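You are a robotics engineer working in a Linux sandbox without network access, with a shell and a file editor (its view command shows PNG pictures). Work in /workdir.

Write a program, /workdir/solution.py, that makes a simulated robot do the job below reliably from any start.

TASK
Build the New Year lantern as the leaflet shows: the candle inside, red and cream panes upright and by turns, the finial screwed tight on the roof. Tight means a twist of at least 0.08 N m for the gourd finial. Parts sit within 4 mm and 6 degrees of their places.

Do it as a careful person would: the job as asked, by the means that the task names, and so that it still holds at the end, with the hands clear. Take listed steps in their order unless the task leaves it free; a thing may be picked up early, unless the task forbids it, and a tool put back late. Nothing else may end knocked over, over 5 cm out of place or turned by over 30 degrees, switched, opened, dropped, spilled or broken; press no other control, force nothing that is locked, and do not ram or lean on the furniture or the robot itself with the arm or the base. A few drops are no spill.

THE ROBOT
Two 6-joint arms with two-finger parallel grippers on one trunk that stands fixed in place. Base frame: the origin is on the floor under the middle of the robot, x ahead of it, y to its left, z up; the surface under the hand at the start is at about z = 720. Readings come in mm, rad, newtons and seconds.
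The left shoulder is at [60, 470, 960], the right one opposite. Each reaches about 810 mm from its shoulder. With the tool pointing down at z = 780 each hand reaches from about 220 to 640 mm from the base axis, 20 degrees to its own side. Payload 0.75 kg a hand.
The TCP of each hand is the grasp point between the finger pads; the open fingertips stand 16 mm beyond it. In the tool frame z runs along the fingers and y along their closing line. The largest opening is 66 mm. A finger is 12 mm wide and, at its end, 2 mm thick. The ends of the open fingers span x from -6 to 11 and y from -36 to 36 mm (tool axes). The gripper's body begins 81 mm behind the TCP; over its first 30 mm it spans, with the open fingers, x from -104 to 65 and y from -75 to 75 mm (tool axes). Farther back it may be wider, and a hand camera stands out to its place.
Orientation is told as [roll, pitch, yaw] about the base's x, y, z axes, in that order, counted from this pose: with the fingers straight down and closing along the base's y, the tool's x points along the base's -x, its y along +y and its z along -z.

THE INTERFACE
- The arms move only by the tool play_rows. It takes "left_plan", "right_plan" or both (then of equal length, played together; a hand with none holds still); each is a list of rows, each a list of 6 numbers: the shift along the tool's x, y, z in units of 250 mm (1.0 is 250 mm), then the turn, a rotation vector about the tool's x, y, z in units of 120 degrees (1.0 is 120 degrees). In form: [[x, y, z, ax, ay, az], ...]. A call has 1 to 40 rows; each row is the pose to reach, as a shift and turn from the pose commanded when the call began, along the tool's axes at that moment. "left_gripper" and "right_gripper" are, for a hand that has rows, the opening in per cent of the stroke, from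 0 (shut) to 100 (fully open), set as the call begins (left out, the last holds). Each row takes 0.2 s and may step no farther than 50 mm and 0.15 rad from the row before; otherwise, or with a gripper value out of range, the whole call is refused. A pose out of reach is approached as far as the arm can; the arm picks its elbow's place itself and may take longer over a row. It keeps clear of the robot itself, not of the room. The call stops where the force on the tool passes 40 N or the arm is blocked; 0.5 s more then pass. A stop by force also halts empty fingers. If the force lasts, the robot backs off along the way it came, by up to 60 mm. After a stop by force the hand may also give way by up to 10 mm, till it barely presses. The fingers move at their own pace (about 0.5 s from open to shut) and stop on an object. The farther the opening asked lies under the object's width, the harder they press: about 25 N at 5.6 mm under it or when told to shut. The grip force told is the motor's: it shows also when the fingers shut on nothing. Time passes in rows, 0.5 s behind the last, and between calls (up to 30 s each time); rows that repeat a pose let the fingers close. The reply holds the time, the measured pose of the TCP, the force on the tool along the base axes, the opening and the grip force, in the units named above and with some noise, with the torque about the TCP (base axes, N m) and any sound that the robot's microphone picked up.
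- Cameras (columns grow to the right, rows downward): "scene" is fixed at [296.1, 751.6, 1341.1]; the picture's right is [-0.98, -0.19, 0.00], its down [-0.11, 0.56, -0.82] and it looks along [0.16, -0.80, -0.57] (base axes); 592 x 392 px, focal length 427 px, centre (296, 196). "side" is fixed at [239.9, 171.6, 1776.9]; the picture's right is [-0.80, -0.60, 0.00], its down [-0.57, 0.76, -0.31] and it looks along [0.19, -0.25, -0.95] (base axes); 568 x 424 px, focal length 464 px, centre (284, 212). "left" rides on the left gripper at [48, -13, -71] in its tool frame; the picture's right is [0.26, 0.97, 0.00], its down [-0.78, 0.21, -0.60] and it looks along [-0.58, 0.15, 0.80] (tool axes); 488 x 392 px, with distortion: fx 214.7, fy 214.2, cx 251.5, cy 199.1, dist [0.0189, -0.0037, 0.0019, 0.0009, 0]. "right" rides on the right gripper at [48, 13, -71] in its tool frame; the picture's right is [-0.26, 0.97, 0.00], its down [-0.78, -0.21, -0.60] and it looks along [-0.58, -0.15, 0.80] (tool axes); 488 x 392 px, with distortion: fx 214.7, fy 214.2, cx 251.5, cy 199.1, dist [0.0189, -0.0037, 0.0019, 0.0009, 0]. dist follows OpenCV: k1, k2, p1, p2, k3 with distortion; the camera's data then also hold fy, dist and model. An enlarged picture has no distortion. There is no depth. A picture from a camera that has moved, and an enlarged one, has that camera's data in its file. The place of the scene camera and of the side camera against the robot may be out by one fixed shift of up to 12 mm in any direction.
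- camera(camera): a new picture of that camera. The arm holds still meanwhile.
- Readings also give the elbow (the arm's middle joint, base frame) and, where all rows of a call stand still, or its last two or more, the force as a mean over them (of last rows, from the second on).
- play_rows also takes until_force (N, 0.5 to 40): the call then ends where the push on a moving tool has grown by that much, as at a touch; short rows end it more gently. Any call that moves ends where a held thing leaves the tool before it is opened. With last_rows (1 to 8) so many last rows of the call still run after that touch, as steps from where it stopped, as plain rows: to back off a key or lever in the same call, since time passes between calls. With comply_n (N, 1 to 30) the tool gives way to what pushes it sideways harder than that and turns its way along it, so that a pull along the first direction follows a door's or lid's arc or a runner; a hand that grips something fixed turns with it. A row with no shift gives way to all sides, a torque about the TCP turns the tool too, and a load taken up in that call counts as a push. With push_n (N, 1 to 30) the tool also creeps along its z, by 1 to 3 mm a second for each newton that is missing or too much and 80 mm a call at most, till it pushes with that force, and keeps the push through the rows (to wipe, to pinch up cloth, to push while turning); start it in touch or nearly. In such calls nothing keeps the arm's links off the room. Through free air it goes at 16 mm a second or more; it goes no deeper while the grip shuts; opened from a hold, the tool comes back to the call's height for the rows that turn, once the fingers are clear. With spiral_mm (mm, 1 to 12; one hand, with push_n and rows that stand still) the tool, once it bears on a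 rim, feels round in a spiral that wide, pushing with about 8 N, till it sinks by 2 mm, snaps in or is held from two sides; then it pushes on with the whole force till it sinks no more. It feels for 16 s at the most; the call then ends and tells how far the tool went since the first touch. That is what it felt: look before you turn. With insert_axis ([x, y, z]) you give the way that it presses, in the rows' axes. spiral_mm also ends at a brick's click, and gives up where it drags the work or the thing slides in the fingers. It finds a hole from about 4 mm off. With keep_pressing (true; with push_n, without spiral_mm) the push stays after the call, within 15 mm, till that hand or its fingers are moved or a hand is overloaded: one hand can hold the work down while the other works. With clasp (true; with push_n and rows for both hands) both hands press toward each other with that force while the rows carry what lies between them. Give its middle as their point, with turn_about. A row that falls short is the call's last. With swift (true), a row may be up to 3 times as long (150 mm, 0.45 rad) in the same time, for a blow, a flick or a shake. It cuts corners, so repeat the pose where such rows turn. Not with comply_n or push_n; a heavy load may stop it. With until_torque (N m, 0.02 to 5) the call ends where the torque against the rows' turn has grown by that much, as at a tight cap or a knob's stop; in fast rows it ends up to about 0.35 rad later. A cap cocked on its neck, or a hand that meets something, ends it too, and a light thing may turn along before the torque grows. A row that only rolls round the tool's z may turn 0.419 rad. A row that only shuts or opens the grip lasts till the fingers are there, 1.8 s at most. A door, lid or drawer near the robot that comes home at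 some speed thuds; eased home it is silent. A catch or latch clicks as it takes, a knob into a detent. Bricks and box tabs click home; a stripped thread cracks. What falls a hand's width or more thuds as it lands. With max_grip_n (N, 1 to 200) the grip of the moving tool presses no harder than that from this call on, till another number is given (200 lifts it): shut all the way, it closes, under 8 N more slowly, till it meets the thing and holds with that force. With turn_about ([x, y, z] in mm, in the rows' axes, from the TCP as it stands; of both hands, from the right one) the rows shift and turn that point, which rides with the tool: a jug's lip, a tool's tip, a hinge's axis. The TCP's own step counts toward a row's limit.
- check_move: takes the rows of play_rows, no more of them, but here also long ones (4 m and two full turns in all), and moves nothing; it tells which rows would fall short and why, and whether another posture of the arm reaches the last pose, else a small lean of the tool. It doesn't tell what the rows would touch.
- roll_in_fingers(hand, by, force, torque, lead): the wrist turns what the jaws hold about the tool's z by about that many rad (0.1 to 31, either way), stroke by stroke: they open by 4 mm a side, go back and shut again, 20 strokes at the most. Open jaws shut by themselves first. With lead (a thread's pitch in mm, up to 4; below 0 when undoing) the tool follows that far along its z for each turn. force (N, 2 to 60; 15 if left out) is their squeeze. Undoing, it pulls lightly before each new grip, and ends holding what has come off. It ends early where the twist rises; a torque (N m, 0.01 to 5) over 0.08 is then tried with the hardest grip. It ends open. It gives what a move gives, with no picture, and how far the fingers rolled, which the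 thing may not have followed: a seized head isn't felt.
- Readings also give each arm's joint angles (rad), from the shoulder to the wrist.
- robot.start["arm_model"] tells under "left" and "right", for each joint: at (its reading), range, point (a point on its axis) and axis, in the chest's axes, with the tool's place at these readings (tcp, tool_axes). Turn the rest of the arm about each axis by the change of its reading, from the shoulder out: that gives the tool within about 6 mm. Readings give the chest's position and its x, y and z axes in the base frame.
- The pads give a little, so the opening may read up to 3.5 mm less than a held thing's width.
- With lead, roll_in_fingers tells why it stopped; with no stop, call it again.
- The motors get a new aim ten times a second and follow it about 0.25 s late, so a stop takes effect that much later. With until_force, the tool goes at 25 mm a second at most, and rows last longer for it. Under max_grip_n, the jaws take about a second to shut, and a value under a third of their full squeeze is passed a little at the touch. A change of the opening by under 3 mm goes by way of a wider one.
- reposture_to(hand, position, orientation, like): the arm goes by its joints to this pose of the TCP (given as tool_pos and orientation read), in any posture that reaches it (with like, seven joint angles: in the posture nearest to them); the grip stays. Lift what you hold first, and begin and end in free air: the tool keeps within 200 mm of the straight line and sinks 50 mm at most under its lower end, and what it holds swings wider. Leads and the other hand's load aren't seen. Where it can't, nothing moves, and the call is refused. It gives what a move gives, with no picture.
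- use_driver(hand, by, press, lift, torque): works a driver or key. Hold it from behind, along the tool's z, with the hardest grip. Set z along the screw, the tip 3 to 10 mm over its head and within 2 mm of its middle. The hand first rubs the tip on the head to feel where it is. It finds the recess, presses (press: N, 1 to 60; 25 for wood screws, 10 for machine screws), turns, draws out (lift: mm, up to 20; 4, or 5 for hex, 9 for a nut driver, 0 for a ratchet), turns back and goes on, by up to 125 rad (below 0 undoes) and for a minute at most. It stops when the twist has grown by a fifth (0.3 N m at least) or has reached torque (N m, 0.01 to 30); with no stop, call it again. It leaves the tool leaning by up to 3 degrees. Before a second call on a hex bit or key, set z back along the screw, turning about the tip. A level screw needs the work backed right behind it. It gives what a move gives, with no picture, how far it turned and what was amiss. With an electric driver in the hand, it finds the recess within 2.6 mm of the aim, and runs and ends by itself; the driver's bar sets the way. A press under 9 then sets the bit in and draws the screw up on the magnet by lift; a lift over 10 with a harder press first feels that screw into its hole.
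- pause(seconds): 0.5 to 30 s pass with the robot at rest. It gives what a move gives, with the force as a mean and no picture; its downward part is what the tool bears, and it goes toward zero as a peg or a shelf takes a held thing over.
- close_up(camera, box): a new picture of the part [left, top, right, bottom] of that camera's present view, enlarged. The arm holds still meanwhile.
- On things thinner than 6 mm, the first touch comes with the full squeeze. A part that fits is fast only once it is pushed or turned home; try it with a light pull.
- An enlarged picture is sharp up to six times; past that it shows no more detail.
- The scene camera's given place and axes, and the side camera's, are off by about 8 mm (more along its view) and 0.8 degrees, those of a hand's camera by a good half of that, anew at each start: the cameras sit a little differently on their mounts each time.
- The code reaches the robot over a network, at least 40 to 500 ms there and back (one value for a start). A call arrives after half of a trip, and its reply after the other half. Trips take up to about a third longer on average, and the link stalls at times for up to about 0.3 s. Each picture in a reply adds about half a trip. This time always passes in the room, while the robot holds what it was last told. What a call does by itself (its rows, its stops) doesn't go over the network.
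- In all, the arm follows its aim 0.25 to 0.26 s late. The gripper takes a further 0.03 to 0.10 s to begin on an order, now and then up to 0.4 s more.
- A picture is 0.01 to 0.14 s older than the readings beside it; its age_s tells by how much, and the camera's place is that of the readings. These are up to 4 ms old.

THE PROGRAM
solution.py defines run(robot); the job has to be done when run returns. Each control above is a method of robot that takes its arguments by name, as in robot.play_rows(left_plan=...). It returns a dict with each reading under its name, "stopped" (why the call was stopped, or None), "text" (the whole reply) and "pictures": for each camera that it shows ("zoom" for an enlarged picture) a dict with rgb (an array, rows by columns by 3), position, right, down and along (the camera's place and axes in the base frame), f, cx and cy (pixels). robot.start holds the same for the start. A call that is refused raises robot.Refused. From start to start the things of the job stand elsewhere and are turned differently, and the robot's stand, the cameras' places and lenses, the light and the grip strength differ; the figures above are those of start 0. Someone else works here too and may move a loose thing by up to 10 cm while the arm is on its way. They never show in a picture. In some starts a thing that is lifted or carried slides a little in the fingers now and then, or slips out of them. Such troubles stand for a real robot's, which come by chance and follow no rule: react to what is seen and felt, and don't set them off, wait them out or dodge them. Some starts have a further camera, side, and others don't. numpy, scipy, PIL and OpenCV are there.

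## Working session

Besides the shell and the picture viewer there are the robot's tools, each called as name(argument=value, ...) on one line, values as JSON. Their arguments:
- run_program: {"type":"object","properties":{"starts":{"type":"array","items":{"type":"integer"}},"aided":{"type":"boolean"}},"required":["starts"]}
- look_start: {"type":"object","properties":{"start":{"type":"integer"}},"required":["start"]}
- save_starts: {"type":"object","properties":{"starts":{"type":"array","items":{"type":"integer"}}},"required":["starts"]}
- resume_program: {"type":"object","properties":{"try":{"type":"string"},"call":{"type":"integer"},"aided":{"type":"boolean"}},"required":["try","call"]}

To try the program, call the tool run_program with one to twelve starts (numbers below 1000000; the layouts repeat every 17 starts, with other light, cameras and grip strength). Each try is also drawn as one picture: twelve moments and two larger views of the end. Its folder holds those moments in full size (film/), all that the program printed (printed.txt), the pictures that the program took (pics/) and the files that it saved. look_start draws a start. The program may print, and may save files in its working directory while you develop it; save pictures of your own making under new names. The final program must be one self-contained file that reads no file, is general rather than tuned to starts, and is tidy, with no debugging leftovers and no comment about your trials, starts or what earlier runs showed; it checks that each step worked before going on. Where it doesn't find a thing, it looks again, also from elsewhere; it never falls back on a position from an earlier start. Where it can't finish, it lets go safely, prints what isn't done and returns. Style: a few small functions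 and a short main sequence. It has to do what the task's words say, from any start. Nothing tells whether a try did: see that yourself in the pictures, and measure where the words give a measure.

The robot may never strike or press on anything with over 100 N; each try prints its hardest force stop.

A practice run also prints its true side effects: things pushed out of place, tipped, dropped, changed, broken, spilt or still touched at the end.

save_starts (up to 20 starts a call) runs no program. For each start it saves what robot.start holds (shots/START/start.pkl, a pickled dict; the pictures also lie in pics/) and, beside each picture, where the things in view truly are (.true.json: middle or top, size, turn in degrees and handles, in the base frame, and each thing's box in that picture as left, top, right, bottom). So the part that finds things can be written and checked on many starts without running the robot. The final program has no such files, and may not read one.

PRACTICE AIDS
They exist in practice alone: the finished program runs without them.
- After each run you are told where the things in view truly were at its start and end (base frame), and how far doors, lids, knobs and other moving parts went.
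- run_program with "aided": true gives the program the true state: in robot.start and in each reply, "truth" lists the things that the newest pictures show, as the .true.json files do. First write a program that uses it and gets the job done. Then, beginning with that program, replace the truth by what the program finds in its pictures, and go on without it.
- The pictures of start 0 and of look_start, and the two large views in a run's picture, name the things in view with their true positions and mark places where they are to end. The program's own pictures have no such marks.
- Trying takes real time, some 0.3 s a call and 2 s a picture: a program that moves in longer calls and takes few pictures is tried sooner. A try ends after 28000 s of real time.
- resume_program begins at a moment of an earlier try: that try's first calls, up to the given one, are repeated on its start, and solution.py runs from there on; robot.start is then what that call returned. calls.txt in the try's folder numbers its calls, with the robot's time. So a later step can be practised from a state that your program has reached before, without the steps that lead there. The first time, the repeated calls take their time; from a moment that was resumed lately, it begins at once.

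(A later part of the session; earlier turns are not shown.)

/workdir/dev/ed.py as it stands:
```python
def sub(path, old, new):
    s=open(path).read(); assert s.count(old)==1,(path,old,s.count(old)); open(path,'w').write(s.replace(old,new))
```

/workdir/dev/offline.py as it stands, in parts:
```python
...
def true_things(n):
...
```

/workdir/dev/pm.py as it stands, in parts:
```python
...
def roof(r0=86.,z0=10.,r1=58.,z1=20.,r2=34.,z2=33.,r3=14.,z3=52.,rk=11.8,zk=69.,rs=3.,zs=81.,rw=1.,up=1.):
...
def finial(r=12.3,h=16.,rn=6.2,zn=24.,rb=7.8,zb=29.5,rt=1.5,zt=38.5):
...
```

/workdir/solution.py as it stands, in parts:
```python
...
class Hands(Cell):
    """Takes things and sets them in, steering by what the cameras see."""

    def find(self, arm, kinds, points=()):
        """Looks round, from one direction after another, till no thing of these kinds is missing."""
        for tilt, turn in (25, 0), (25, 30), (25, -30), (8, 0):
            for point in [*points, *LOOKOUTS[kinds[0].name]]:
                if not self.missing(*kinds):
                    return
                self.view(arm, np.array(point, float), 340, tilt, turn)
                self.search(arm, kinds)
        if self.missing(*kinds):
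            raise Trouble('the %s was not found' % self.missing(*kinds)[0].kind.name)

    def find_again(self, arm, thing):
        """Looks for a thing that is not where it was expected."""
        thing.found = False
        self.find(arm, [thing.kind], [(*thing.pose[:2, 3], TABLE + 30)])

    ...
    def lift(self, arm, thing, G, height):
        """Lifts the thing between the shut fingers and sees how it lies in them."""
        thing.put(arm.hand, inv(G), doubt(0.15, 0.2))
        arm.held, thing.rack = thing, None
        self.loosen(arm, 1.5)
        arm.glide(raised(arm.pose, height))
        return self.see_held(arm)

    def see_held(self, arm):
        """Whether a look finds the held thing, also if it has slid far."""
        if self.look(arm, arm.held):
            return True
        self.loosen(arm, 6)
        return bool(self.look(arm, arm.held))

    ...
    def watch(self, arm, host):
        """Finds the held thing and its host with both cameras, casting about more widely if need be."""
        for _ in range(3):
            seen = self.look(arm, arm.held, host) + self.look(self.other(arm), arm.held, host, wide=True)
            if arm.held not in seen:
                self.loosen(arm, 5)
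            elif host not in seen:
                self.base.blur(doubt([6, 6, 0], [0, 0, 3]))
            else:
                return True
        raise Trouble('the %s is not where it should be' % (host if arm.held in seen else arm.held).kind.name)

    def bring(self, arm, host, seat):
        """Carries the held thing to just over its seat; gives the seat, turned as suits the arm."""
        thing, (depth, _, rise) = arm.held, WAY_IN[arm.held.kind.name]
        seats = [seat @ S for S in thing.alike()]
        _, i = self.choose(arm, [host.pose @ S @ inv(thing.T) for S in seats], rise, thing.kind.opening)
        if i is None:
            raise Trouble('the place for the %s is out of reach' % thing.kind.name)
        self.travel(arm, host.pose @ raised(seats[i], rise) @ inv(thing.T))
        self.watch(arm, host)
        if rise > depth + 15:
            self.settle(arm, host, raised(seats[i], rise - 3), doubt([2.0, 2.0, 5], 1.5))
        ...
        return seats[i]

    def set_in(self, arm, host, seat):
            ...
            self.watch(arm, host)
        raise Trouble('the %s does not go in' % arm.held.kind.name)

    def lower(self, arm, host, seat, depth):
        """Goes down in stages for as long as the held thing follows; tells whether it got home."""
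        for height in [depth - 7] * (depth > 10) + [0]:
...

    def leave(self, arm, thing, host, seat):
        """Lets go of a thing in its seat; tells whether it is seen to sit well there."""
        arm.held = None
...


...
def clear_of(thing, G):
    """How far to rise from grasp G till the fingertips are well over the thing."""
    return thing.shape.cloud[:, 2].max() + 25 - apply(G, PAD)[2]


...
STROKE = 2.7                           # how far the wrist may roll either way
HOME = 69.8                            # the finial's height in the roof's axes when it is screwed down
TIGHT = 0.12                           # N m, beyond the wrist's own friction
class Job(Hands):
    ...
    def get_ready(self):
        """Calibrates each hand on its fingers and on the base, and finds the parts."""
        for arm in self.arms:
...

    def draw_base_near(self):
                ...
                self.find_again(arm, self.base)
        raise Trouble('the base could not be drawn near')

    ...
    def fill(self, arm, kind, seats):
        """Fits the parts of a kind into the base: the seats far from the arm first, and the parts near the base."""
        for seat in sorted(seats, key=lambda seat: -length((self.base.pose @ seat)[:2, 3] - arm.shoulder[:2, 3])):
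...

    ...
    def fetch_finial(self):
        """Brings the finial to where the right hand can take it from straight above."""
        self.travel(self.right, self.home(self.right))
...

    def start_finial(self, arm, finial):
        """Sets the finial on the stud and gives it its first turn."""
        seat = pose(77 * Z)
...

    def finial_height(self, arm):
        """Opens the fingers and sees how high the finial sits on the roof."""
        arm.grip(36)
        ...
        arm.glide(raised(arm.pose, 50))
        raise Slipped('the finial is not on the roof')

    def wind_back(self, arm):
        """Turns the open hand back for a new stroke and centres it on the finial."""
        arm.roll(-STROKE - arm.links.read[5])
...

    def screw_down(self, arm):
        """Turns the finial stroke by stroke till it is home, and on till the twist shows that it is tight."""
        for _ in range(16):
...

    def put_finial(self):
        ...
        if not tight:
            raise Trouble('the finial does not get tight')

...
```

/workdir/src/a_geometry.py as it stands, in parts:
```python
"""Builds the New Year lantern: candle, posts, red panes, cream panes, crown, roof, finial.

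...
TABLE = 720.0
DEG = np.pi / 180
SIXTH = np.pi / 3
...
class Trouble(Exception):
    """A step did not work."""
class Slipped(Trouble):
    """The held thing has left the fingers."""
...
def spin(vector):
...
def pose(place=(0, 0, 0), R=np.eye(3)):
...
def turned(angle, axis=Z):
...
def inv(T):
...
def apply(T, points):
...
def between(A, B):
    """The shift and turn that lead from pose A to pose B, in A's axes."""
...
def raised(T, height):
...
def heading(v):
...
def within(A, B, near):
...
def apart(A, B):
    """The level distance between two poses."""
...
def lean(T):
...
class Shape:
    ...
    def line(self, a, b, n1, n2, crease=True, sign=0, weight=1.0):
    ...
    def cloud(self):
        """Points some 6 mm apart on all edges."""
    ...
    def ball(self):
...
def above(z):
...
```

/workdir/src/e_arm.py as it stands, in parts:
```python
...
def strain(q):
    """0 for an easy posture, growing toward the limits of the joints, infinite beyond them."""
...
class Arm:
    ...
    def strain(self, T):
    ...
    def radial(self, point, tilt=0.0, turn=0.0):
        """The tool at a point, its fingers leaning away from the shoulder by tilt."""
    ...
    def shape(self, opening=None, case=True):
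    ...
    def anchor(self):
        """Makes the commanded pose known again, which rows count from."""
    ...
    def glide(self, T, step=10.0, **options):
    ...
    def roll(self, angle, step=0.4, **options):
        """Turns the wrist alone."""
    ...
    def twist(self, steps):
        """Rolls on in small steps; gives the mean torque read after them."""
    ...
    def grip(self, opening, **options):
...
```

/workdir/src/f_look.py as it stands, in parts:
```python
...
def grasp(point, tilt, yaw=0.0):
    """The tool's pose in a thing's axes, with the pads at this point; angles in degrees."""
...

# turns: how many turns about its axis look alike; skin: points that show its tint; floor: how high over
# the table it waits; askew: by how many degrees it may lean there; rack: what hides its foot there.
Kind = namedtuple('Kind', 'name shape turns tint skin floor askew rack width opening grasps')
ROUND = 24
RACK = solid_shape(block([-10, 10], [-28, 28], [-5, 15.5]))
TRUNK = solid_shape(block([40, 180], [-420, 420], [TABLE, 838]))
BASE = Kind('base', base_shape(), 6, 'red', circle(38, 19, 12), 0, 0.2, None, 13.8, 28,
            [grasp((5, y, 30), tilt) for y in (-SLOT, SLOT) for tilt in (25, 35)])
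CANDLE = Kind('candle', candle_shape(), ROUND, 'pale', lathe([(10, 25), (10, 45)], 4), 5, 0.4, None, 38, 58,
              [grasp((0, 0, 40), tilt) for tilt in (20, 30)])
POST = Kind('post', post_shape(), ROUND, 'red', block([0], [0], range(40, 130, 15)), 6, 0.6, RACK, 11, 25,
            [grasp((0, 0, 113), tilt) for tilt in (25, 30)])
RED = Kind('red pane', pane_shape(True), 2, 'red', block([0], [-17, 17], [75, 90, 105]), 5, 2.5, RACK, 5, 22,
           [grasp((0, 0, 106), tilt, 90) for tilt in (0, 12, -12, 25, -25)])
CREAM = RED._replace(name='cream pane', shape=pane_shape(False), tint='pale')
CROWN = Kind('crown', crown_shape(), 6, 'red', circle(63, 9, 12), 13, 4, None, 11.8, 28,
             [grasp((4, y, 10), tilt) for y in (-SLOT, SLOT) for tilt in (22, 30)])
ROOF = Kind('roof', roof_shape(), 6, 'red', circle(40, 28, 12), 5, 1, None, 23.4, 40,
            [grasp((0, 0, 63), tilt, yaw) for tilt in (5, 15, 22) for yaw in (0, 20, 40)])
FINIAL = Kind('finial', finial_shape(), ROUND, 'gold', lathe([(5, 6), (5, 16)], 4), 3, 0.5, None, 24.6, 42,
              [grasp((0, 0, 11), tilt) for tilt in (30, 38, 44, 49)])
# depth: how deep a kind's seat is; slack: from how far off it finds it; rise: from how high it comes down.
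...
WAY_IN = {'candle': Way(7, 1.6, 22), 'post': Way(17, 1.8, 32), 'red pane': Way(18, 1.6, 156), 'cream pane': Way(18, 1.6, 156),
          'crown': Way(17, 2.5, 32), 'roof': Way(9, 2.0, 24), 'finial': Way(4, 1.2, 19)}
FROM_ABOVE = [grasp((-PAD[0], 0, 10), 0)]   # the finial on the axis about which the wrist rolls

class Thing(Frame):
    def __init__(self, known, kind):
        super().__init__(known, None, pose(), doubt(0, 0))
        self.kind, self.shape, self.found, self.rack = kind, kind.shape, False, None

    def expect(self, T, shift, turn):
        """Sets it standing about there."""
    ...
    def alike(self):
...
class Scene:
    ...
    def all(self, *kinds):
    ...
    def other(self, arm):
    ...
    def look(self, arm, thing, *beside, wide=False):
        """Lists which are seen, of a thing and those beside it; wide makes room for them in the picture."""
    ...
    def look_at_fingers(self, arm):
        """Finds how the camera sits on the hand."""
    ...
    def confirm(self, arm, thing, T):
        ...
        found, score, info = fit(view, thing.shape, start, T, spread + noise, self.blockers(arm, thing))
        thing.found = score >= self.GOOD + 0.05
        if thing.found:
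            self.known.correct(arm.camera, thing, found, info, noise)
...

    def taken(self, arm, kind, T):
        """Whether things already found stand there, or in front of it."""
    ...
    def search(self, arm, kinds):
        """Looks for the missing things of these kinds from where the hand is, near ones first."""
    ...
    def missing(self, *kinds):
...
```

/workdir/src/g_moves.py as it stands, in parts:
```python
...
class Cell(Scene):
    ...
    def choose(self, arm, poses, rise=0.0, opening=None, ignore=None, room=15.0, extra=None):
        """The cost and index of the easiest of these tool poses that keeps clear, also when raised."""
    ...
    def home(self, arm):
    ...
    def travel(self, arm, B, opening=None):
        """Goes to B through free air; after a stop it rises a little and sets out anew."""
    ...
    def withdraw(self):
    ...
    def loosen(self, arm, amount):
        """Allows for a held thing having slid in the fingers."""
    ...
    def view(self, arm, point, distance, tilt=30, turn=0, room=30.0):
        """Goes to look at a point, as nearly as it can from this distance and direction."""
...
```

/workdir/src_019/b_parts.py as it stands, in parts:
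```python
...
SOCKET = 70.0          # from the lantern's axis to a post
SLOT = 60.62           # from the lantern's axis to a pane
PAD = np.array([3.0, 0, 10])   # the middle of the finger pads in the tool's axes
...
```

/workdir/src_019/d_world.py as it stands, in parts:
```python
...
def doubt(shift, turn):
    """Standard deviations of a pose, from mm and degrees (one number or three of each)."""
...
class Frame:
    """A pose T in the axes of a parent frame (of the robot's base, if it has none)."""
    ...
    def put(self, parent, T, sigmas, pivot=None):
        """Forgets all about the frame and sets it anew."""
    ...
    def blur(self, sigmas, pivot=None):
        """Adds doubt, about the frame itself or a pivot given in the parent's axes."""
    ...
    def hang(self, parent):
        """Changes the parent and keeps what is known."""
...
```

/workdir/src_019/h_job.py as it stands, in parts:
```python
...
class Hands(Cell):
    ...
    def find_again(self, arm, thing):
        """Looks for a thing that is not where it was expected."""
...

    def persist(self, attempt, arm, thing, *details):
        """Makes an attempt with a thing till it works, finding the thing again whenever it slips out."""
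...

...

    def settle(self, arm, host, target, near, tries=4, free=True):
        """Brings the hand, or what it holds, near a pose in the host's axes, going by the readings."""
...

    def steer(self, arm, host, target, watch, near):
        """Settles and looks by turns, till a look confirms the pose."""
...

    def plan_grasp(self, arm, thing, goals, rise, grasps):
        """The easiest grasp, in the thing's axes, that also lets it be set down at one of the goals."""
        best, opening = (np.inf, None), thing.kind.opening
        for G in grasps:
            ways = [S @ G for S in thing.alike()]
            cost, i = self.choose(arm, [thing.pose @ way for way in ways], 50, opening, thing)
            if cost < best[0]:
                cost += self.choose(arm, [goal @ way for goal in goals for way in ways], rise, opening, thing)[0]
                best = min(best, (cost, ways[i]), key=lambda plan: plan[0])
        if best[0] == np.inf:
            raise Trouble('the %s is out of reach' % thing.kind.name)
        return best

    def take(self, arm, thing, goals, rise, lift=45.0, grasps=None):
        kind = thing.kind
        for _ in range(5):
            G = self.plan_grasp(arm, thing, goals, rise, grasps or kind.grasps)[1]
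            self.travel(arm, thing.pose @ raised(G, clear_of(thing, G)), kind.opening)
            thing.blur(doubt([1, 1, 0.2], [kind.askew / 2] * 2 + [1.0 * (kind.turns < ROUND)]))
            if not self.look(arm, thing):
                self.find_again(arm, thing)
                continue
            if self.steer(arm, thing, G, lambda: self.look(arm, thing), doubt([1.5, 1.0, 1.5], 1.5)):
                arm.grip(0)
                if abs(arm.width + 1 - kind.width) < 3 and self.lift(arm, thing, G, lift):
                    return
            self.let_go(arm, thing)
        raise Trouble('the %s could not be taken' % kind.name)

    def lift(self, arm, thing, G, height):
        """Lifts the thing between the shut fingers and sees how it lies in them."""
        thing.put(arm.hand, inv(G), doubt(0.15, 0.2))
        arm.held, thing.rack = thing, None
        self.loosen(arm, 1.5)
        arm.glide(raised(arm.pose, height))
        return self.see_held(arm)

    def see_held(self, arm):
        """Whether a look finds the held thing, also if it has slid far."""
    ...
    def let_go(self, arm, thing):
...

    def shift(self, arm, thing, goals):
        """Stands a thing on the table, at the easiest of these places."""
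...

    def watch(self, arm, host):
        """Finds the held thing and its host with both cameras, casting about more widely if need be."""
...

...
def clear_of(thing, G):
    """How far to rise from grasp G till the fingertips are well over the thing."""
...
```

```bash
cd /workdir && python3 - <<'E'
exec(open('dev/ed.py').read())
p='src/f_look.py'
sub(p,'''        thing.found = score >= self.GOOD + 0.05
''','''        twin = any(t.found and apart(t.pose, arm.camera.pose @ found) < 20 for t in self.things if t.parent is None)
        thing.found = score >= self.GOOD + 0.05 and not twin
''')
sub(p,'''# turns: how many turns about its axis look alike; skin: points that show its tint; floor: how high over
# the table it waits; askew: by how many degrees it may lean there; rack: what hides its foot there.
Kind = namedtuple('Kind', 'name shape turns tint skin floor askew rack width opening grasps')
''','''# turns: how many turns about its axis look alike; skin: points that show its tint; floor: how high over
# the table it waits; askew: by how many degrees it may lean there; rack: what hides its foot there;
# widths: what the shut fingers may measure on it.
Kind = namedtuple('Kind', 'name shape turns tint skin floor askew rack widths opening grasps')
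''')
sub(p,"None, 13.8, 28,\n            [grasp((5, y, 30), tilt) for y in (-SLOT, SLOT) for tilt in (25, 35)])","None, [13.8], 28,\n            [grasp((5, y, 30), tilt) for y in (-SLOT, SLOT) for tilt in (25, 35, 45)])")
sub(p,"None, 38, 58,","None, [38], 58,")
sub(p,"RACK, 11, 25,","RACK, [11], 25,")
sub(p,"RACK, 5, 22,","RACK, [5], 22,")
sub(p,"None, 11.8, 28,","None, [11.8], 28,")
sub(p,"None, 23.4, 40,","None, [23.4], 40,")
sub(p,"None, 24.6, 42,\n              [grasp((0, 0, 11), tilt) for tilt in (30, 38, 44, 49)])","None, [24.6, 16.2], 42,\n              [grasp((0, 0, 11), tilt) for tilt in (30, 38, 44, 49)])")
sub(p,'''FROM_ABOVE = [''','''BY_THE_KNOB = [grasp((0, 0, 31), tilt) for tilt in (45, 50, 55)]   # the finial where it stands far out
FROM_ABOVE = [''')
sub(p,'''        self.kind, self.shape, self.found, self.rack = kind, kind.shape, False, None
''','''        self.kind, self.shape, self.found, self.rack = kind, kind.shape, False, None
        self.origin, self.tries = None, 0
''')
E
python3 - <<'E'
s=open('/workdir/src/h_job.py').read()
a=s.index('    def persist('); b=s.index('    def settle(')
s=s[:a]+'''    def attempt(self, action, arm, thing, *details):
        """Tells whether an action with a thing worked; finds the thing again if it slips out."""
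        try:
            return action(arm, thing, *details)
        except Slipped:
            arm.held = None
            thing.hang(None)
            self.find_again(arm, thing)
            return False

    def persist(self, action, arm, thing, *details):
        if not any(self.attempt(action, arm, thing, *details) for _ in range(7)):
            raise Trouble('the %s could not be put in its place' % thing.kind.name)

'''+s[b:]
a=s.index('    def plan_grasp('); b=s.index('    def lift(')
s=s[:a]+'''    def plan_grasp(self, arm, thing, goals, rise, grasps):
        """The easiest grasp, in the thing's axes, that also lets it be set down at one of the goals."""
        best, opening = Plan(np.inf, arm, None, None), thing.kind.opening
        for G in grasps:
            ways = [S @ G for S in thing.alike()]
            cost, i = self.choose(arm, [thing.pose @ way for way in ways], 50, opening, thing)
            if cost < best.cost:
                ends = [goal @ way for goal in goals for way in ways]
                more, j = self.choose(arm, ends, rise, opening, thing)
                if cost + more < best.cost:
                    best = Plan(cost + more, arm, ways[i], ends[j] @ inv(ways[i]))
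        return best

    def spot(self, arm, thing):
        """Whether a look finds a thing where it was last seen, or a little off."""
        for amount in 1, 5:
            askew = thing.kind.askew / 2 if amount == 1 else 3 * bool(thing.rack)
            thing.blur(doubt([amount, amount, 0.2], [askew, askew, amount * (thing.kind.turns < ROUND)]))
            if self.look(arm, thing):
                return True
        return False

    def take(self, arm, thing, plan, lift=45.0):
        """Tells whether the thing hangs in the fingers; if not, they are open and clear of it."""
        if plan.cost == np.inf:
            raise Trouble('the %s is out of reach' % thing.kind.name)
        self.travel(arm, thing.pose @ raised(plan.grasp, clear_of(thing, plan.grasp)), thing.kind.opening)
        if not self.spot(arm, thing):
            self.find_again(arm, thing)
            return False
        if self.steer(arm, thing, plan.grasp, lambda: self.look(arm, thing), doubt([1.5, 1.0, 1.5], 1.5)):
            arm.grip(0)
            if any(abs(arm.width + 1 - width) < 3 for width in thing.kind.widths) and self.lift(arm, thing, plan.grasp, lift):
                return True
        self.let_go(arm, thing)
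        return False

'''+s[b:]
a=s.index('    def shift('); b=s.index('    def watch(')
s=s[:a]+'''    def plan_shift(self, arm, thing, spot, grasps, extra=0.0):
        """The easiest way to carry a thing straight to a spot on the table."""
        goals = [pose((*spot[:2], TABLE)) @ turned(yaw * DEG) for yaw in range(0, 360 // thing.kind.turns, 15)]
        plan = self.plan_grasp(arm, thing, goals, 40, grasps)
        if plan.cost < np.inf:
            extra += 0.2 * max(strain(q) for q in arm.line(thing.pose @ plan.grasp, plan.goal @ plan.grasp))
        return plan._replace(cost=plan.cost + extra)

    def shift(self, arm, thing, plan, lift):
        """Carries a thing low over the table, so that it stays standing should it slip."""
        if not self.take(arm, thing, plan, lift):
            return False
        arm.glide(raised(plan.goal, lift) @ inv(thing.T), 16)
        self.see_held(arm)
        self.set_down(arm, pose((*thing.pose[:2, 3], TABLE), plan.goal[:3, :3]))
        thing.expect(thing.pose, 4, 3 * (thing.kind.turns < ROUND))
        self.view(arm, thing.pose[:3, 3], 280)
        if not self.spot(arm, thing):
            self.find_again(arm, thing)
        return apart(thing.pose, plan.goal) < 15

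    def set_down(self, arm, place):
        thing = arm.held
        arm.glide(raised(place, -1.5) @ inv(thing.T), 4, free=False)
        self.let_go(arm, thing)
        thing.put(None, place, doubt(2, 1))

    def put_back(self, arm):
        """Returns the held thing to where it was taken."""
        thing = arm.held
        self.travel(arm, raised(thing.origin, 45) @ inv(thing.T))
        self.see_held(arm)
        self.settle(arm, Frame.fixed(thing.origin), pose(25 * Z), doubt([0.8, 0.8, 3], 1.0))
        self.set_down(arm, thing.origin)

'''+s[b:]
open('/workdir/src/h_job.py','w').write(s)
E
```

```text
(no output)
```

```bash
cd /workdir && python3 - <<'E'
exec(open('/workdir/dev/offline.py').read())
for n in (0,6):
  for t in true_things(n):
    if not any(k in t['name'] for k in('post','pane')) or 'rack' in t['name']: print(n,t['name'],t['centre'],t['size'],t['yaw'])
E
sed -n 1,60p runs/019_start5/printed.txt | cut -c1-220
```

```text
0 lantern base [535.0, -50.0, 739.0] [172.0, 149.0, 38.0] -90.0
0 lantern crown [605.0, 295.0, 742.0] [186.0, 164.0, 18.0] -90.0
0 battery candle [520.0, 170.0, 761.0] [38.0, 38.0, 73.0] -90.0
0 lantern roof [616.0, -365.0, 765.0] [176.0, 152.0, 81.0] -90.0
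6 lantern base [535.0, -50.0, 739.0] [172.0, 149.0, 38.0] -90.0
6 lantern crown [674.0, 359.0, 739.0] [186.0, 164.0, 18.0] -101.0
6 battery candle [520.0, 170.0, 761.0] [38.0, 38.0, 73.0] -90.0
6 lantern roof [616.0, -365.0, 765.0] [176.0, 152.0, 81.0] -90.0
```

View /workdir/runs/019_start5/film.png

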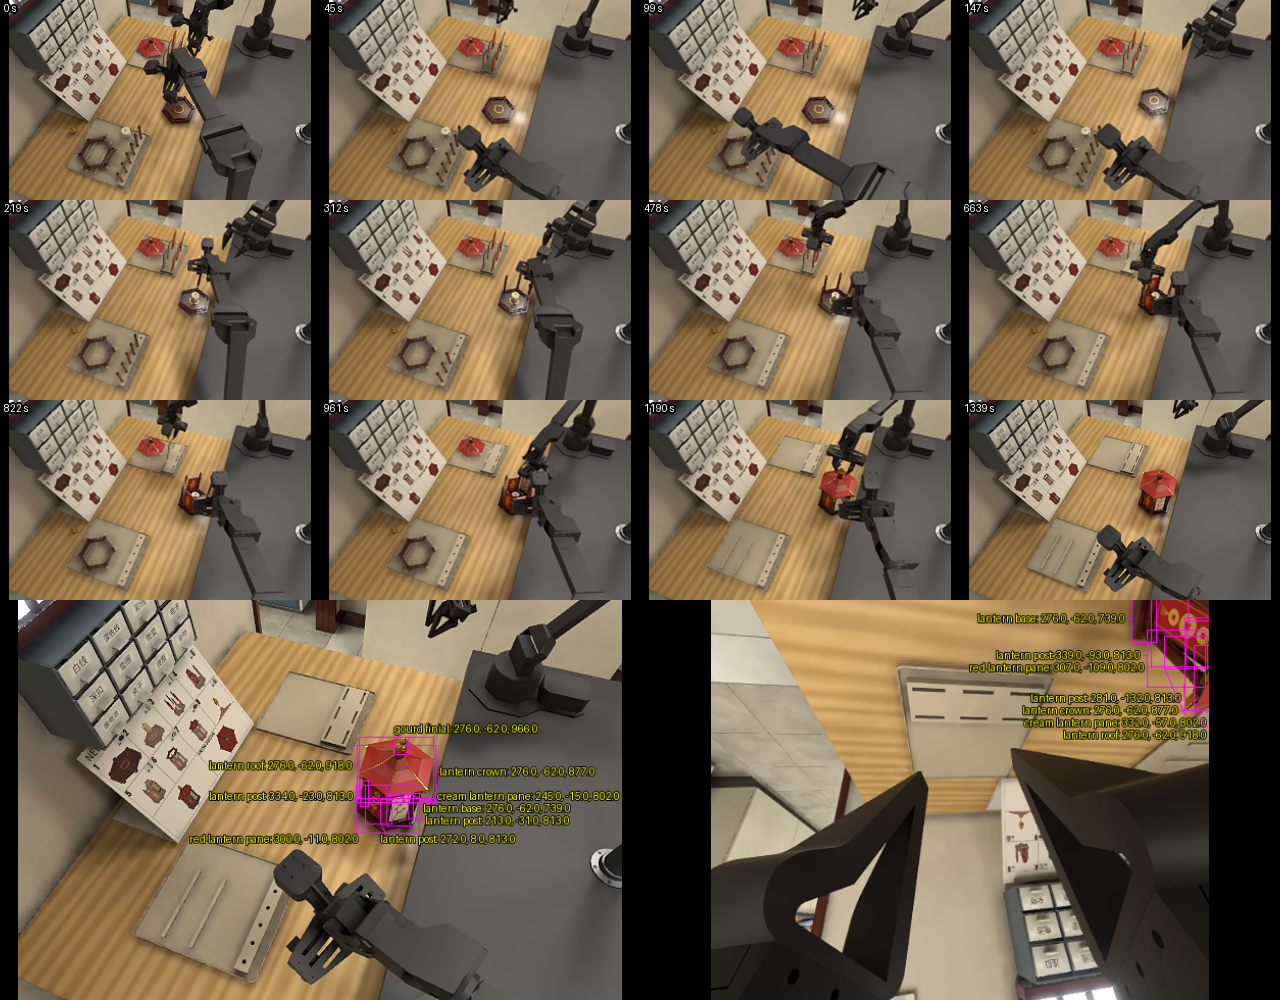

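```bash
cd /workdir && cat > src/h_job.py <<'E'


# ---------------------------------------------------------------- taking and setting down

LOOKOUTS = {'base': [(450, 0, 740), (330, 0, 740)],
            'candle': [(590, 300, 730), (540, 200, 730), (620, 400, 730)],
            'post': [(450, 290, 790), (450, 210, 790), (450, 390, 790)],
            'red pane': [(470, -315, 780), (470, -240, 780), (470, -400, 780)],
            'roof': [(600, -340, 750), (620, -220, 750)],
            'finial': [(660, 220, 730), (660, 100, 730), (680, 340, 730)]}
LOOKOUTS.update({'crown': LOOKOUTS['candle'], 'cream pane': LOOKOUTS['red pane']})
Plan = namedtuple('Plan', 'cost arm grasp goal')


def sits(thing, seat):
    """Whether a thing stands upright, its foot and middle near their places; a further try may be less exact."""
    points = [0 * Z, thing.shape.ball[0][2] * Z]
    off = np.linalg.norm(apply(thing.T, points) - apply(seat, points), axis=1).max()
    return off < min(2.8 + 0.4 * thing.tries, 4.0) and lean(thing.T) < 4.5 * DEG


def clear_of(thing, G):
    """How far to rise from grasp G till the fingertips are well over the thing."""
    return thing.shape.cloud[:, 2].max() + 25 - apply(G, PAD)[2]


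class Hands(Cell):
    """Takes things and sets them in, steering by what the cameras see."""

    def find(self, arm, kinds, points=()):
        """Looks round, from one direction after another, till no thing of these kinds is missing."""
        for tilt, turn in (25, 0), (25, 30), (25, -30), (8, 0):
            for point in [*points, *LOOKOUTS[kinds[0].name]]:
                if self.missing(*kinds) and self.view(arm, np.array(point, float), 340, tilt, turn):
                    self.search(arm, kinds)
        if self.missing(*kinds):
            raise Trouble('the %s was not found' % self.missing(*kinds)[0].kind.name)

    def find_again(self, arm, thing):
        """Looks for a thing that is not where it was expected."""
        thing.found = False
        self.find(arm, [thing.kind], [(*thing.pose[:2, 3], TABLE + 30)])

    def spot(self, arm, thing):
        """Whether a look finds a thing where it was last seen, or a little off; if not, it is sought."""
        for amount, askew in (1, thing.kind.askew / 2), (5, 3 * bool(thing.rack)):
            thing.blur(doubt([amount, amount, 0.2], [askew, askew, amount * (thing.kind.turns < ROUND)]))
            if self.look(arm, thing):
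                return True
        self.find_again(arm, thing)
        return False

    def attempt(self, action, arm, thing, *details):
        """Tells whether an action with a thing worked; finds the thing again if it slips out."""
        try:
            return action(arm, thing, *details)
        except Slipped:
            arm.held = None
            thing.hang(None)
            self.find_again(arm, thing)
            return False

    def persist(self, action, arm, thing, *details):
        if not any(self.attempt(action, arm, thing, *details) for _ in range(7)):
            raise Trouble('the %s could not be put in its place' % thing.kind.name)

    def settle(self, arm, target, near, tries=4, free=True):
        """Brings the hand, or what it holds, near a pose, going by the readings."""
        moving = arm.held or arm.hand
        for attempt in range(tries):
            if within(target, moving.pose, near * (1 + attempt / 8)) or arm.glide(target @ inv(moving.pose) @ arm.pose, free=free):
                break

    def steer(self, arm, host, target, watch, near):
        """Settles and looks by turns, till a look confirms the pose in the host's axes."""
        for attempt in range(5):
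            self.settle(arm, host.pose @ target, near * (1 + attempt / 8 if attempt else 3))
            if not watch():
                return False
            if within(host.pose @ target, (arm.held or arm.hand).pose, near * (1.2 + attempt / 6)):
                return True
        return False

    def plan_grasp(self, arm, thing, grasps, goals, rise):
        """The easiest grasp, in the thing's axes, that also lets it be set down at one of the goals."""
        best, opening = Plan(np.inf, arm, None, None), thing.kind.opening
        for G in grasps:
            ways = [S @ G for S in thing.alike()]
            cost, i = self.choose(arm, [thing.pose @ way for way in ways], 50, opening, thing)
            if cost < best.cost:
                ends = [goal @ way for goal in goals for way in ways]
                more, j = self.choose(arm, ends, rise, opening, thing)
                if cost + more < best.cost:
                    best = Plan(cost + more, arm, ways[i], ends[j] @ inv(ways[i]))
        return best

    def take(self, arm, thing, plan, lift=45.0):
        """Tells whether the thing hangs in the fingers; if not, they are open and clear of it."""
        if plan.cost == np.inf:
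            raise Trouble('the %s is out of reach' % thing.kind.name)
        self.travel(arm, thing.pose @ raised(plan.grasp, clear_of(thing, plan.grasp)), thing.kind.opening)
        if not self.spot(arm, thing):
            return False
        if self.steer(arm, thing, plan.grasp, lambda: self.look(arm, thing), doubt([1.5, 1.0, 1.5], 1.5)):
            arm.grip(0)
            if any(abs(arm.width + 1 - width) < 3 for width in thing.kind.widths) and self.lift(arm, thing, plan.grasp, lift):
                return True
        self.let_go(arm, thing)
        return False

    def lift(self, arm, thing, G, height):
        """Lifts the thing between the shut fingers and sees how it lies in them."""
        if thing.parent is None:
            thing.origin = thing.pose
        thing.put(arm.hand, inv(G), doubt(0.15, 0.2))
        arm.held, thing.rack = thing, None
        self.loosen(arm, 1.5)
        arm.glide(raised(arm.pose, height))
        if self.see_held(arm):
            return True
        arm.glide(raised(arm.pose, -height), free=False)
        return False

    def see_held(self, arm):
        """Whether a look finds the held thing, also if it has slid far."""
        if self.look(arm, arm.held):
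            return True
        self.loosen(arm, 6)
        return bool(self.look(arm, arm.held))

    def let_go(self, arm, thing):
        if arm.held:
            arm.held = None
            thing.hang(None)
        arm.grip(thing.kind.opening)
        arm.glide(raised(arm.pose, clear_of(thing, inv(thing.pose) @ arm.pose)))

    def set_down(self, arm, place):
        thing = arm.held
        arm.glide(raised(place, -1.5) @ inv(thing.T), 4, free=False)
        self.let_go(arm, thing)
        thing.expect(place, 3, 2 * (thing.kind.turns < ROUND))

    def put_back(self, arm):
        """Returns the held thing to where it was taken."""
        thing = arm.held
        self.travel(arm, raised(thing.origin, 45) @ inv(thing.T))
        self.see_held(arm)
        self.settle(arm, raised(thing.origin, 25), doubt([0.8, 0.8, 3], 1.0))
        self.set_down(arm, thing.origin)
        thing.rack = thing.kind.rack

    def plan_shift(self, arm, thing, grasps, spot, extra):
        """The easiest way to carry a thing straight to a spot on the table."""
        goals = [pose((*spot[:2], TABLE)) @ turned(yaw * DEG) for yaw in range(0, 360 // thing.kind.turns, 15)]
        plan = self.plan_grasp(arm, thing, grasps, goals, 40)
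        if plan.cost < np.inf:
            extra += 0.2 * max(strain(q) for q in arm.line(thing.pose @ plan.grasp, plan.goal @ plan.grasp))
        return plan._replace(cost=plan.cost + extra)

    def shift(self, arm, thing, plan, lift):
        """Carries a thing low over the table, so that it stays standing should it slip."""
        if self.take(arm, thing, plan, lift):
            arm.glide(raised(plan.goal, lift) @ inv(thing.T), 16)
            self.see_held(arm)
            self.set_down(arm, pose((*thing.pose[:2, 3], TABLE)) @ turned(heading(thing.pose[:, 0])))
            self.view(arm, thing.pose[:3, 3], 280)
            self.spot(arm, thing)

    def watch(self, arm, host):
        """Finds the held thing and its host with both cameras, casting about more widely if need be."""
        eyes = [arm, self.other(arm)]
        for _ in range(3):
            seen = [t for eye in eyes for t in self.look(eye, arm.held, host, wide=eye is not arm)]
            if arm.held not in seen:
                self.loosen(arm, 5)
            elif host not in seen:
                self.base.blur(doubt([6, 6, 0], [0, 0, 3]))
            else:
                return True
        raise Trouble('the %s is not where it should be' % (host if arm.held in seen else arm.held).kind.name)

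    def bring(self, arm, host, seat):
        """Carries the held thing to just over its seat; gives the seat, turned as suits the arm."""
        thing, (depth, _, rise) = arm.held, WAY_IN[arm.held.kind.name]
        seats = [seat @ S for S in thing.alike()]
        _, i = self.choose(arm, [host.pose @ S @ inv(thing.T) for S in seats], rise, thing.kind.opening)
        if i is None:
            raise Trouble('the place for the %s is out of reach' % thing.kind.name)
        self.travel(arm, host.pose @ raised(seats[i], rise) @ inv(thing.T))
        self.watch(arm, host)
        if rise > depth + 15:
            self.settle(arm, host.pose @ raised(seats[i], rise - 3), doubt([2.0, 2.0, 5], 1.5))
            arm.glide(host.pose @ raised(seats[i], depth + 10) @ inv(thing.T))
        return seats[i]

    def set_in(self, arm, host, seat):
        """Lowers the held thing into its seat, till it stands on the floor of it."""
        depth, slack, _ = WAY_IN[arm.held.kind.name]
        for _ in range(4):
            self.steer(arm, host, raised(seat, depth + 4), lambda: self.watch(arm, host), doubt([slack / 2] * 2 + [2.5], 1.0))
            if self.lower(arm, host, seat, depth):
                return self.settle(arm, host.pose @ raised(seat, -1), doubt([1.2, 1.2, 2], 1.5), 2, free=False)
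            arm.glide(host.pose @ raised(seat, depth + 12) @ inv(arm.held.T))
            self.loosen(arm, 2)
            host.blur(doubt([0.5, 0.5, 0], [0, 0, 0.3]))
            self.watch(arm, host, again=True)
        raise Trouble('the %s does not go in' % arm.held.kind.name)

    def lower(self, arm, host, seat, depth):
        """Goes down in stages for as long as the held thing follows; tells whether it got home."""
        for height in [depth - 7] * (depth > 10) + [-1]:
            arm.glide(host.pose @ raised(seat, height) @ inv(arm.held.T), 4, free=False)
            if between(host.pose @ seat, arm.held.pose)[2] > max(height, 0) + 3.5:
                return False
        return True

    def leave(self, arm, thing, host, seat):
        """Lets go of a thing in its seat; tells whether it is seen to sit well there."""
        arm.held, thing.tries = None, thing.tries + 1
        thing.put(host, seat, doubt([0.7, 0.7, 1.0], [1.5, 1.5, 0.7]))
        self.let_go(arm, thing)
        self.base.blur(doubt([0.3, 0.3, 0], [0, 0, 0.2]))
        seen = self.look(arm, thing, host) + self.look(self.other(arm), thing, host, wide=True)
        return thing in seen and sits(thing, seat)


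# ---------------------------------------------------------------- the steps

SITE = pose((295, -75, TABLE))   # where both arms reach all round the lantern
STROKE = 2.7                     # how far the wrist may roll either way
HOME = 69.8                      # the finial's height in the roof's axes when it is screwed down
TIGHT = 0.12                     # N m, beyond the wrist's own friction


class Job(Hands):
    def __init__(self, robot):
        super().__init__(robot)
        self.base, self.candle, self.crown, self.roof, self.finial = self.all(BASE, CANDLE, CROWN, ROOF, FINIAL)

    def get_ready(self):
        """Calibrates each hand on its fingers and on the base, and finds the parts."""
        for arm in self.arms:
            arm.anchor()
            self.look_at_fingers(arm)
        for arm in self.right, self.left:
            self.travel(arm, self.home(arm))
        trays = {self.right: [[RED, CREAM], [ROOF]], self.left: [[POST], [CANDLE, CROWN]]}
        for arm in self.right, self.left:
            self.travel(arm, arm.radial(np.array([300, 160 * arm.sign, 1000.0]), 22 * DEG))
            self.look(arm, self.base) if self.base.found else self.search(arm, [BASE])
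            self.find(arm, [BASE])
            for distance, tilt, turn in (330, 45, -25), (300, 20, 30):
                self.view(arm, self.base.pose[:3, 3], distance, tilt, turn)
                self.look(arm, self.base)
            for kinds in trays[arm]:
                self.find(arm, kinds)
            self.withdraw()

    def draw_base_near(self):
        """Slides the base to the site; from far out, in stages and with the nearer arm."""
        for _ in range(8):
            if apart(self.base.pose, SITE) < 15:
                return
            self.withdraw()
            start, way = self.base.pose[:3, 3], (SITE - self.base.pose)[:3, 3]
            plans = [self.plan_shift(arm, self.base, BASE.grasps, start + share * way, 6 * (1 - share) + (arm is self.left))
                     for arm in self.arms for share in (1, 0.6, 0.35, 0.2)]
            plan = min(plans, key=lambda plan: plan.cost)
            self.attempt(self.shift, plan.arm, self.base, plan, 3)
        raise Trouble('the base could not be drawn near')

    def observe(self, arm, height):
        if not self.view(arm, self.base.pose[:3, 3] + height * Z, 360, 48):
            raise Trouble('there is no place to watch from')

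    def fit_in(self, arm, thing, host, seat):
        if not thing.done and self.take(arm, thing, self.plan_grasp(arm, thing, thing.kind.grasps, [host.pose @ seat],
                                                                  WAY_IN[thing.kind.name].rise)):
            place = self.bring(arm, host, seat)
            self.set_in(arm, host, place)
            thing.done = self.leave(arm, thing, host, place)
        return thing.done

    def fill(self, arm, kind, seats):
        """Fits the parts of a kind into the base: the seats far from the arm first, and the parts near the base."""
        for seat in sorted(seats, key=lambda seat: -apart(self.base.pose @ seat, arm.shoulder)):
            there = [t for t in self.all(kind) if apart(t.pose, self.base.pose @ seat) < 15]
            waiting = sorted((t for t in self.all(kind) if not t.done), key=lambda t: 2 * t.pose[0, 3] + abs(t.pose[1, 3]))
            self.persist(self.fit_in, arm, (there + waiting)[0], self.base, seat)

    def put_candle(self):
        self.observe(self.right, 40)
        self.persist(self.fit_in, self.left, self.candle, self.base, pose(20.2 * Z))

    def put_posts(self):
        self.fill(self.left, POST, [turned(k * SIXTH) @ pose((SOCKET, 0, 21)) for k in range(6)])

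    def put_panes(self):
        self.observe(self.left, 70)
        slots = [turned((k + 0.5) * SIXTH) @ pose((SLOT, 0, 20)) for k in range(6)]
        self.fill(self.right, RED, slots[::2])
        self.fill(self.right, CREAM, slots[1::2])

    def put_crown(self):
        self.observe(self.right, 130)
        self.persist(self.fit_in, self.left, self.crown, self.base, pose(148 * Z))

    def put_roof(self):
        self.observe(self.left, 150)
        self.persist(self.fit_in, self.right, self.roof, self.crown, pose(9 * Z))

    def from_above(self, spot):
        """How hard it is for the right hand to take the finial from straight above at a spot."""
        return self.choose(self.right, [pose(spot) @ S @ FROM_ABOVE[0] for S in self.finial.alike()], 50, FINIAL.opening, self.finial)[0]

    def fetch_finial(self):
        """Brings the finial to where the right hand can take it from straight above."""
        self.travel(self.right, self.home(self.right))
        self.find(self.left, [FINIAL])
        spots = [self.base.pose[:3, 3] + spin(a * DEG * Z) @ (r * X) for r in (165, 180) for a in (-15, 0, 15)]
        for _ in range(7):
            self.withdraw()
            if self.from_above(self.finial.pose[:3, 3]) < 4:
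                return
            plans = [self.plan_shift(self.left, self.finial, grasps, spot, extra + self.from_above(spot))
                     for grasps, extra in ((FINIAL.grasps, 0), (BY_THE_KNOB, 4)) for spot in spots]
            self.attempt(self.shift, self.left, self.finial, min(plans, key=lambda plan: plan.cost), 22)
        raise Trouble('the finial could not be fetched')

    def start_finial(self, arm, finial):
        """Sets the finial on the stud and gives it its first turn."""
        seat = pose(77 * Z)
        if not self.take(arm, finial, self.plan_grasp(arm, finial, FROM_ABOVE, [self.roof.pose @ seat], 20)):
            return False
        seat = self.bring(arm, self.roof, seat)
        self.steer(arm, self.roof, raised(seat, 7), lambda: self.watch(arm, self.roof), doubt([0.6, 0.6, 2], 0.7))
        arm.glide(self.roof.pose @ raised(seat, -3) @ inv(finial.T), 3, free=False)
        arm.held = None
        finial.put(self.roof, raised(seat, -1), doubt([0.5, 0.5, 1.5], 1.0))
        arm.roll(STROKE - arm.links.read[5], until_torque=0.1)
        return self.finial_height(arm) < seat[2, 3]

    def finial_height(self, arm):
        """Opens the fingers and sees how high the finial sits on the roof."""
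        arm.grip(36)
        for amount in 1, 3, 8:
            self.finial.blur(doubt([0.2, 0.2, 1], [0.3, 0.3, 0]))
            self.roof.blur(doubt([0.3, 0.3, 0.1], [0.1, 0.1, 1.5]))
            self.base.blur(amount * doubt([0.7, 0.7, 0], [0, 0, 1.5]))
            seen = self.look(self.other(arm), self.finial, self.roof, self.crown, wide=True) + self.look(arm, self.finial, self.roof)
            if self.finial in seen and self.roof in seen:
                return self.finial.T[2, 3]
        arm.glide(raised(arm.pose, 50))
        raise Slipped('the finial is not on the roof')

    def wind_back(self, arm):
        """Turns the open hand back for a new stroke and centres it on the finial."""
        arm.roll(-STROKE - arm.links.read[5])
        turn = turned(heading((inv(self.roof.pose) @ arm.pose)[:3, 1]) - np.pi / 2)
        self.settle(arm, self.roof.pose @ raised(turn @ FROM_ABOVE[0], self.finial.T[2, 3]), doubt([0.8, 0.8, 2], 0.7))

    def screw_down(self, arm):
        """Turns the finial stroke by stroke till it is home, and on till the twist shows that it is tight."""
        for _ in range(16):
            low = self.finial.T[2, 3] < HOME + 1.4
            self.wind_back(arm)
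            idle = arm.twist(5 if low else 1)
            arm.grip(0)
            arm.roll(STROKE - arm.links.read[5], 0.15 if low else 0.4, until_torque=0.06)
            tight = low and any(arm.twist(3) - idle > TIGHT for _ in range(16) if arm.links.read[5] < STROKE - 0.1)
            if self.finial_height(arm) < HOME + 0.7 and tight:
                return True
        return False

    def put_finial(self):
        self.observe(self.left, 200)
        self.persist(self.start_finial, self.right, self.finial)
        tight = self.screw_down(self.right)
        self.let_go(self.right, self.finial)
        if not tight:
            raise Trouble('the finial does not get tight')
E
grep -h "release at\|  left \|pressed" runs/019_start{5,7,14}/log.txt | cut -c1-150 | head -70
```

```text
[94 185 380]   pressed True [-0.5 -0.2  1.5] [-0.1  0.  -0.2] force [-3.7, 9.4, -0.5]
[94 185 380]   release at [-0.5 -0.2  1.5] [-0.1  0.  -0.2]
[98 190 392]   left True [-0.2 -0.5  1.2] [ 0.1 -0.2 -0. ] middle [-0.29 -0.62  1.17]
[118 231 479]   pressed True [-0.  -0.9  0.7] [-0.2 -0.  -0.1] force [-1.5, 0.7, 0.7]
[118 231 479]   release at [-0.  -0.9  0.7] [-0.2 -0.  -0.1]
[122 236 491]   left True [0.1 0.2 0.7] [ 0.  -0.2 -0. ] middle [-0.22  0.18  0.71]
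[139 273 559]   pressed True [ 0.3 -0.1  0.8] [-0.1 -0.1  0.1] force [1.2, -2.0, 0.0]
[139 273 559]   release at [ 0.3 -0.1  0.8] [-0.1 -0.1  0.1]
[143 278 573]   left True [-0.1  0.   0.6] [-0.1 -0.1  0. ] middle [-0.21  0.18  0.6 ]
[165 326 680]   pressed True [1.4 1.6 0.8] [-0.  -0.1  0.1] force [3.6, -13.8, 1.7]
[167 329 689]   release at [ 0.6 -0.6  1.3] [ 0.1 -0.1 -0.1]
[171 334 704]   left True [-0.2 -0.1  0.7] [ 0.1  0.  -0. ] middle [-0.16 -0.18  0.65]
[186 368 780]   pressed True [1.  0.3 1.3] [-0.  -0.  -0.3] force [1.9, -3.9, 0.1]
[186 368 780]   release at [1.  0.3 1.3] [-0.  -0.  -0.3]
[190 373 794]   left True [ 0.1 -0.1  0.9] [-0.  -0.1  0. ] middle [ 0.03 -0.01  0.91]
[207 407 868]   pressed True [0.  0.1 0.9] [ 0.1 -0.2  0.1] force [-1.0, 3.9, 0.3]
[207 407 868]   release at [0.  0.1 0.9] [ 0.1 -0.2  0.1]
[211 412 881]   left True [ 0.1 -0.1  0.6] [-0.1 -0.2  0.1] middle [-0.17 -0.02  0.56]
[231 452 964]   pressed True [-0.3  0.2  0.7] [-0.   0.1 -0. ] force [-2.8, 5.6, -2.6]
[231 452 964]   release at [-0.3  0.2  0.7] [-0.   0.1 -0. ]
[235 457 978]   left True [-0.1 -0.5  0.8] [-0.1 -0.2  0. ] middle [-0.26 -0.34  0.79]
[265 513 1105]   pressed True [ 0.3 -0.5  2.7] [-0.  -0.2 -0. ] force [-5.4, -8.2, -3.5]
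[265 513 1105]   release at [ 0.3 -0.5  2.7] [-0.  -0.2 -0. ]
[269 517 1116]   left True [-0.2  1.2 -0.1] [ 1.2 -1.7  0.5] middle [-1.97 -0.12 -0.15]
[290 562 1210]   pressed True [ 0.4 -0.8  0.8] [-0.2 -0.1  0.2] force [1.7, 3.2, 3.4]
[290 562 1210]   release at [ 0.4 -0.8  0.8] [-0.2 -0.1  0.2]
[294 567 1223]   left True [-0.2 -0.2  0.7] [ 0.1 -2.   0.3] middle [-2.42 -0.31  0.63]
[316 615 1324]   pressed True [0.6 1.  1.3] [ 0.3 -0.1 -0.1] force [2.3, 4.0, 2.7]
[316 615 1324]   release at [0.6 1.  1.3] [ 0.3 -0.1 -0.1]
[320 620 1337]   left True [-0.1  0.  -0.4] [ 1.2 -1.9 -0.2] middle [-2.17 -1.22 -0.47]
[344 666 1435]   pressed True [2.  0.5 1.4] [-0.1 -0.3 -0.2] force [8.7, 9.8, 4.6]
[346 669 1444]   release at [ 0.3 -0.8  1.4] [-0.  -0.1 -0.1]
[350 673 1457]   left True [-0.6 -0.   1.2] [-0.2  1.  -0.2] middle [0.51 0.15 1.18]
[377 726 1577]   pressed True [-0.4 -0.3  1.6] [-0.1  0.  -0.1] force [-0.3, -1.5, -1.6]
[377 726 1577]   release at [-0.4 -0.3  1.6] [-0.1  0.  -0.1]
[381 731 1591]   left False [-1.  -0.4  1.5] [-0.   4.1  0. ] middle [ 3.41 -0.36  1.31]
[406 772 1695]   pressed True [0.  0.4 2.1] [0.1 0.1 0. ] force [-3.5, -9.3, -2.1]
[406 772 1695]   release at [0.  0.4 2.1] [0.1 0.1 0. ]
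[410 777 1709]   left False [-1.  -0.   1.4] [0.  4.1 0. ] middle [ 3.5  -0.02  1.28]
[428 809 1791]   pressed True [0.1 0.2 1.6] [-0.1 -0.1 -0. ] force [-0.8, 0.7, -1.5]
[428 809 1791]   release at [0.1 0.2 1.6] [-0.1 -0.1 -0. ]
[432 813 1805]   left True [-0.8  0.   1.4] [-0.   3.4  0.1] middle [2.87 0.08 1.3 ]
[452 860 1917]   pressed True [-0.8  0.2  1.6] [ 0.  0. -0.] force [1.2, 4.9, 1.9]
[452 860 1917]   release at [-0.8  0.2  1.6] [ 0.  0. -0.]
[456 864 1933]   left False [-0.6 -0.3  1.1] [-0.3  4.1 -0.1] middle [ 3.83 -0.01  0.96]
[503 956 2097]   pressed False [ 4.2 -1.8 18.7] [ 0.  -0.8  0. ] force [2.5, 3.3, 11.2]
[524 981 2161]   pressed True [ 1.4 -0.6  1.2] [ 0.  -0.1 -0. ] force [4.1, 7.6, 5.2]
[525 982 2164]   release at [ 0.5 -0.5  1.4] [ 0.  -0.3 -0.2]
[529 987 2172]   left True [-0.4  0.3  1.3] [-0.6  1.3  0.2] middle [0.97 0.87 1.28]
[545 1028 2280]   pressed True [ 1.  -1.1  0.8] [-0.1 -0.1  0.2] force [11.0, -17.4, 4.3]
[545 1028 2280]   release at [ 1.  -1.1  0.8] [-0.1 -0.1  0.2]
[549 1033 2295]   left True [ 0.5 -0.6  0.5] [0.1 0.  0. ] middle [ 0.48 -0.62  0.52]
[564 1074 2390]   pressed True [-0.9 -0.9  0.1] [ 0.1  0.3 -0.3] force [3.1, 2.9, 0.8]
[564 1074 2390]   release at [-0.9 -0.9  0.1] [ 0.1  0.3 -0.3]
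[568 1078 2405]   left True [-0.2  0.6  0.6] [ 0.1  0.1 -0.1] middle [-0.09  0.47  0.55]
[103 182 381]   pressed True [-0.7 -1.3  1.7] [-0.3  0.1  0.2] force [0.7, -1.3, -1.9]
[104 183 385]   release at [-0.4 -0.2  1.7] [-0.   0.   0.2]
[108 189 397]   left True [0.7 0.5 1.2] [ 0.3 -0.2 -0. ] middle [0.55 0.27 1.21]
[123 222 468]   pressed True [0.3 0.1 0.9] [ 0.  -0.1  0.1] force [0.3, 1.3, -1.7]
[123 222 468]   release at [0.3 0.1 0.9] [ 0.  -0.1  0.1]
[127 227 480]   left True [-0.   0.1  0.6] [ 0.1 -0.2 -0. ] middle [-0.32 -0.1   0.63]
[142 259 547]   pressed True [0.3 0.6 0.8] [ 0.1  0.  -0. ] force [2.6, -6.0, -1.0]
[142 259 547]   release at [0.3 0.6 0.8] [ 0.1  0.  -0. ]
[146 264 560]   left True [0.  0.  0.7] [-0.  -0.1  0. ] middle [-0.11  0.04  0.68]
[164 303 645]   pressed True [1.  0.9 1. ] [ 0.1 -0.2  0.3] force [1.1, -5.0, 0.6]
[164 303 645]   release at [1.  0.9 1. ] [ 0.1 -0.2  0.3]
[168 308 660]   left True [-0.5 -0.4  0.7] [ 0.   0.  -0.1] middle [-0.43 -0.46  0.71]
[191 349 751]   pressed True [0.5 0.9 1.3] [ 0.1 -0.1 -0.1] force [-0.7, 2.3, -1.6]
[191 349 751]   release at [0.5 0.9 1.3] [ 0.1 -0.1 -0.1]
[195 354 763]   left True [-0.1  0.   0.9] [ 0.  -0.1 -0. ] middle [-0.22  0.01  0.87]
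```

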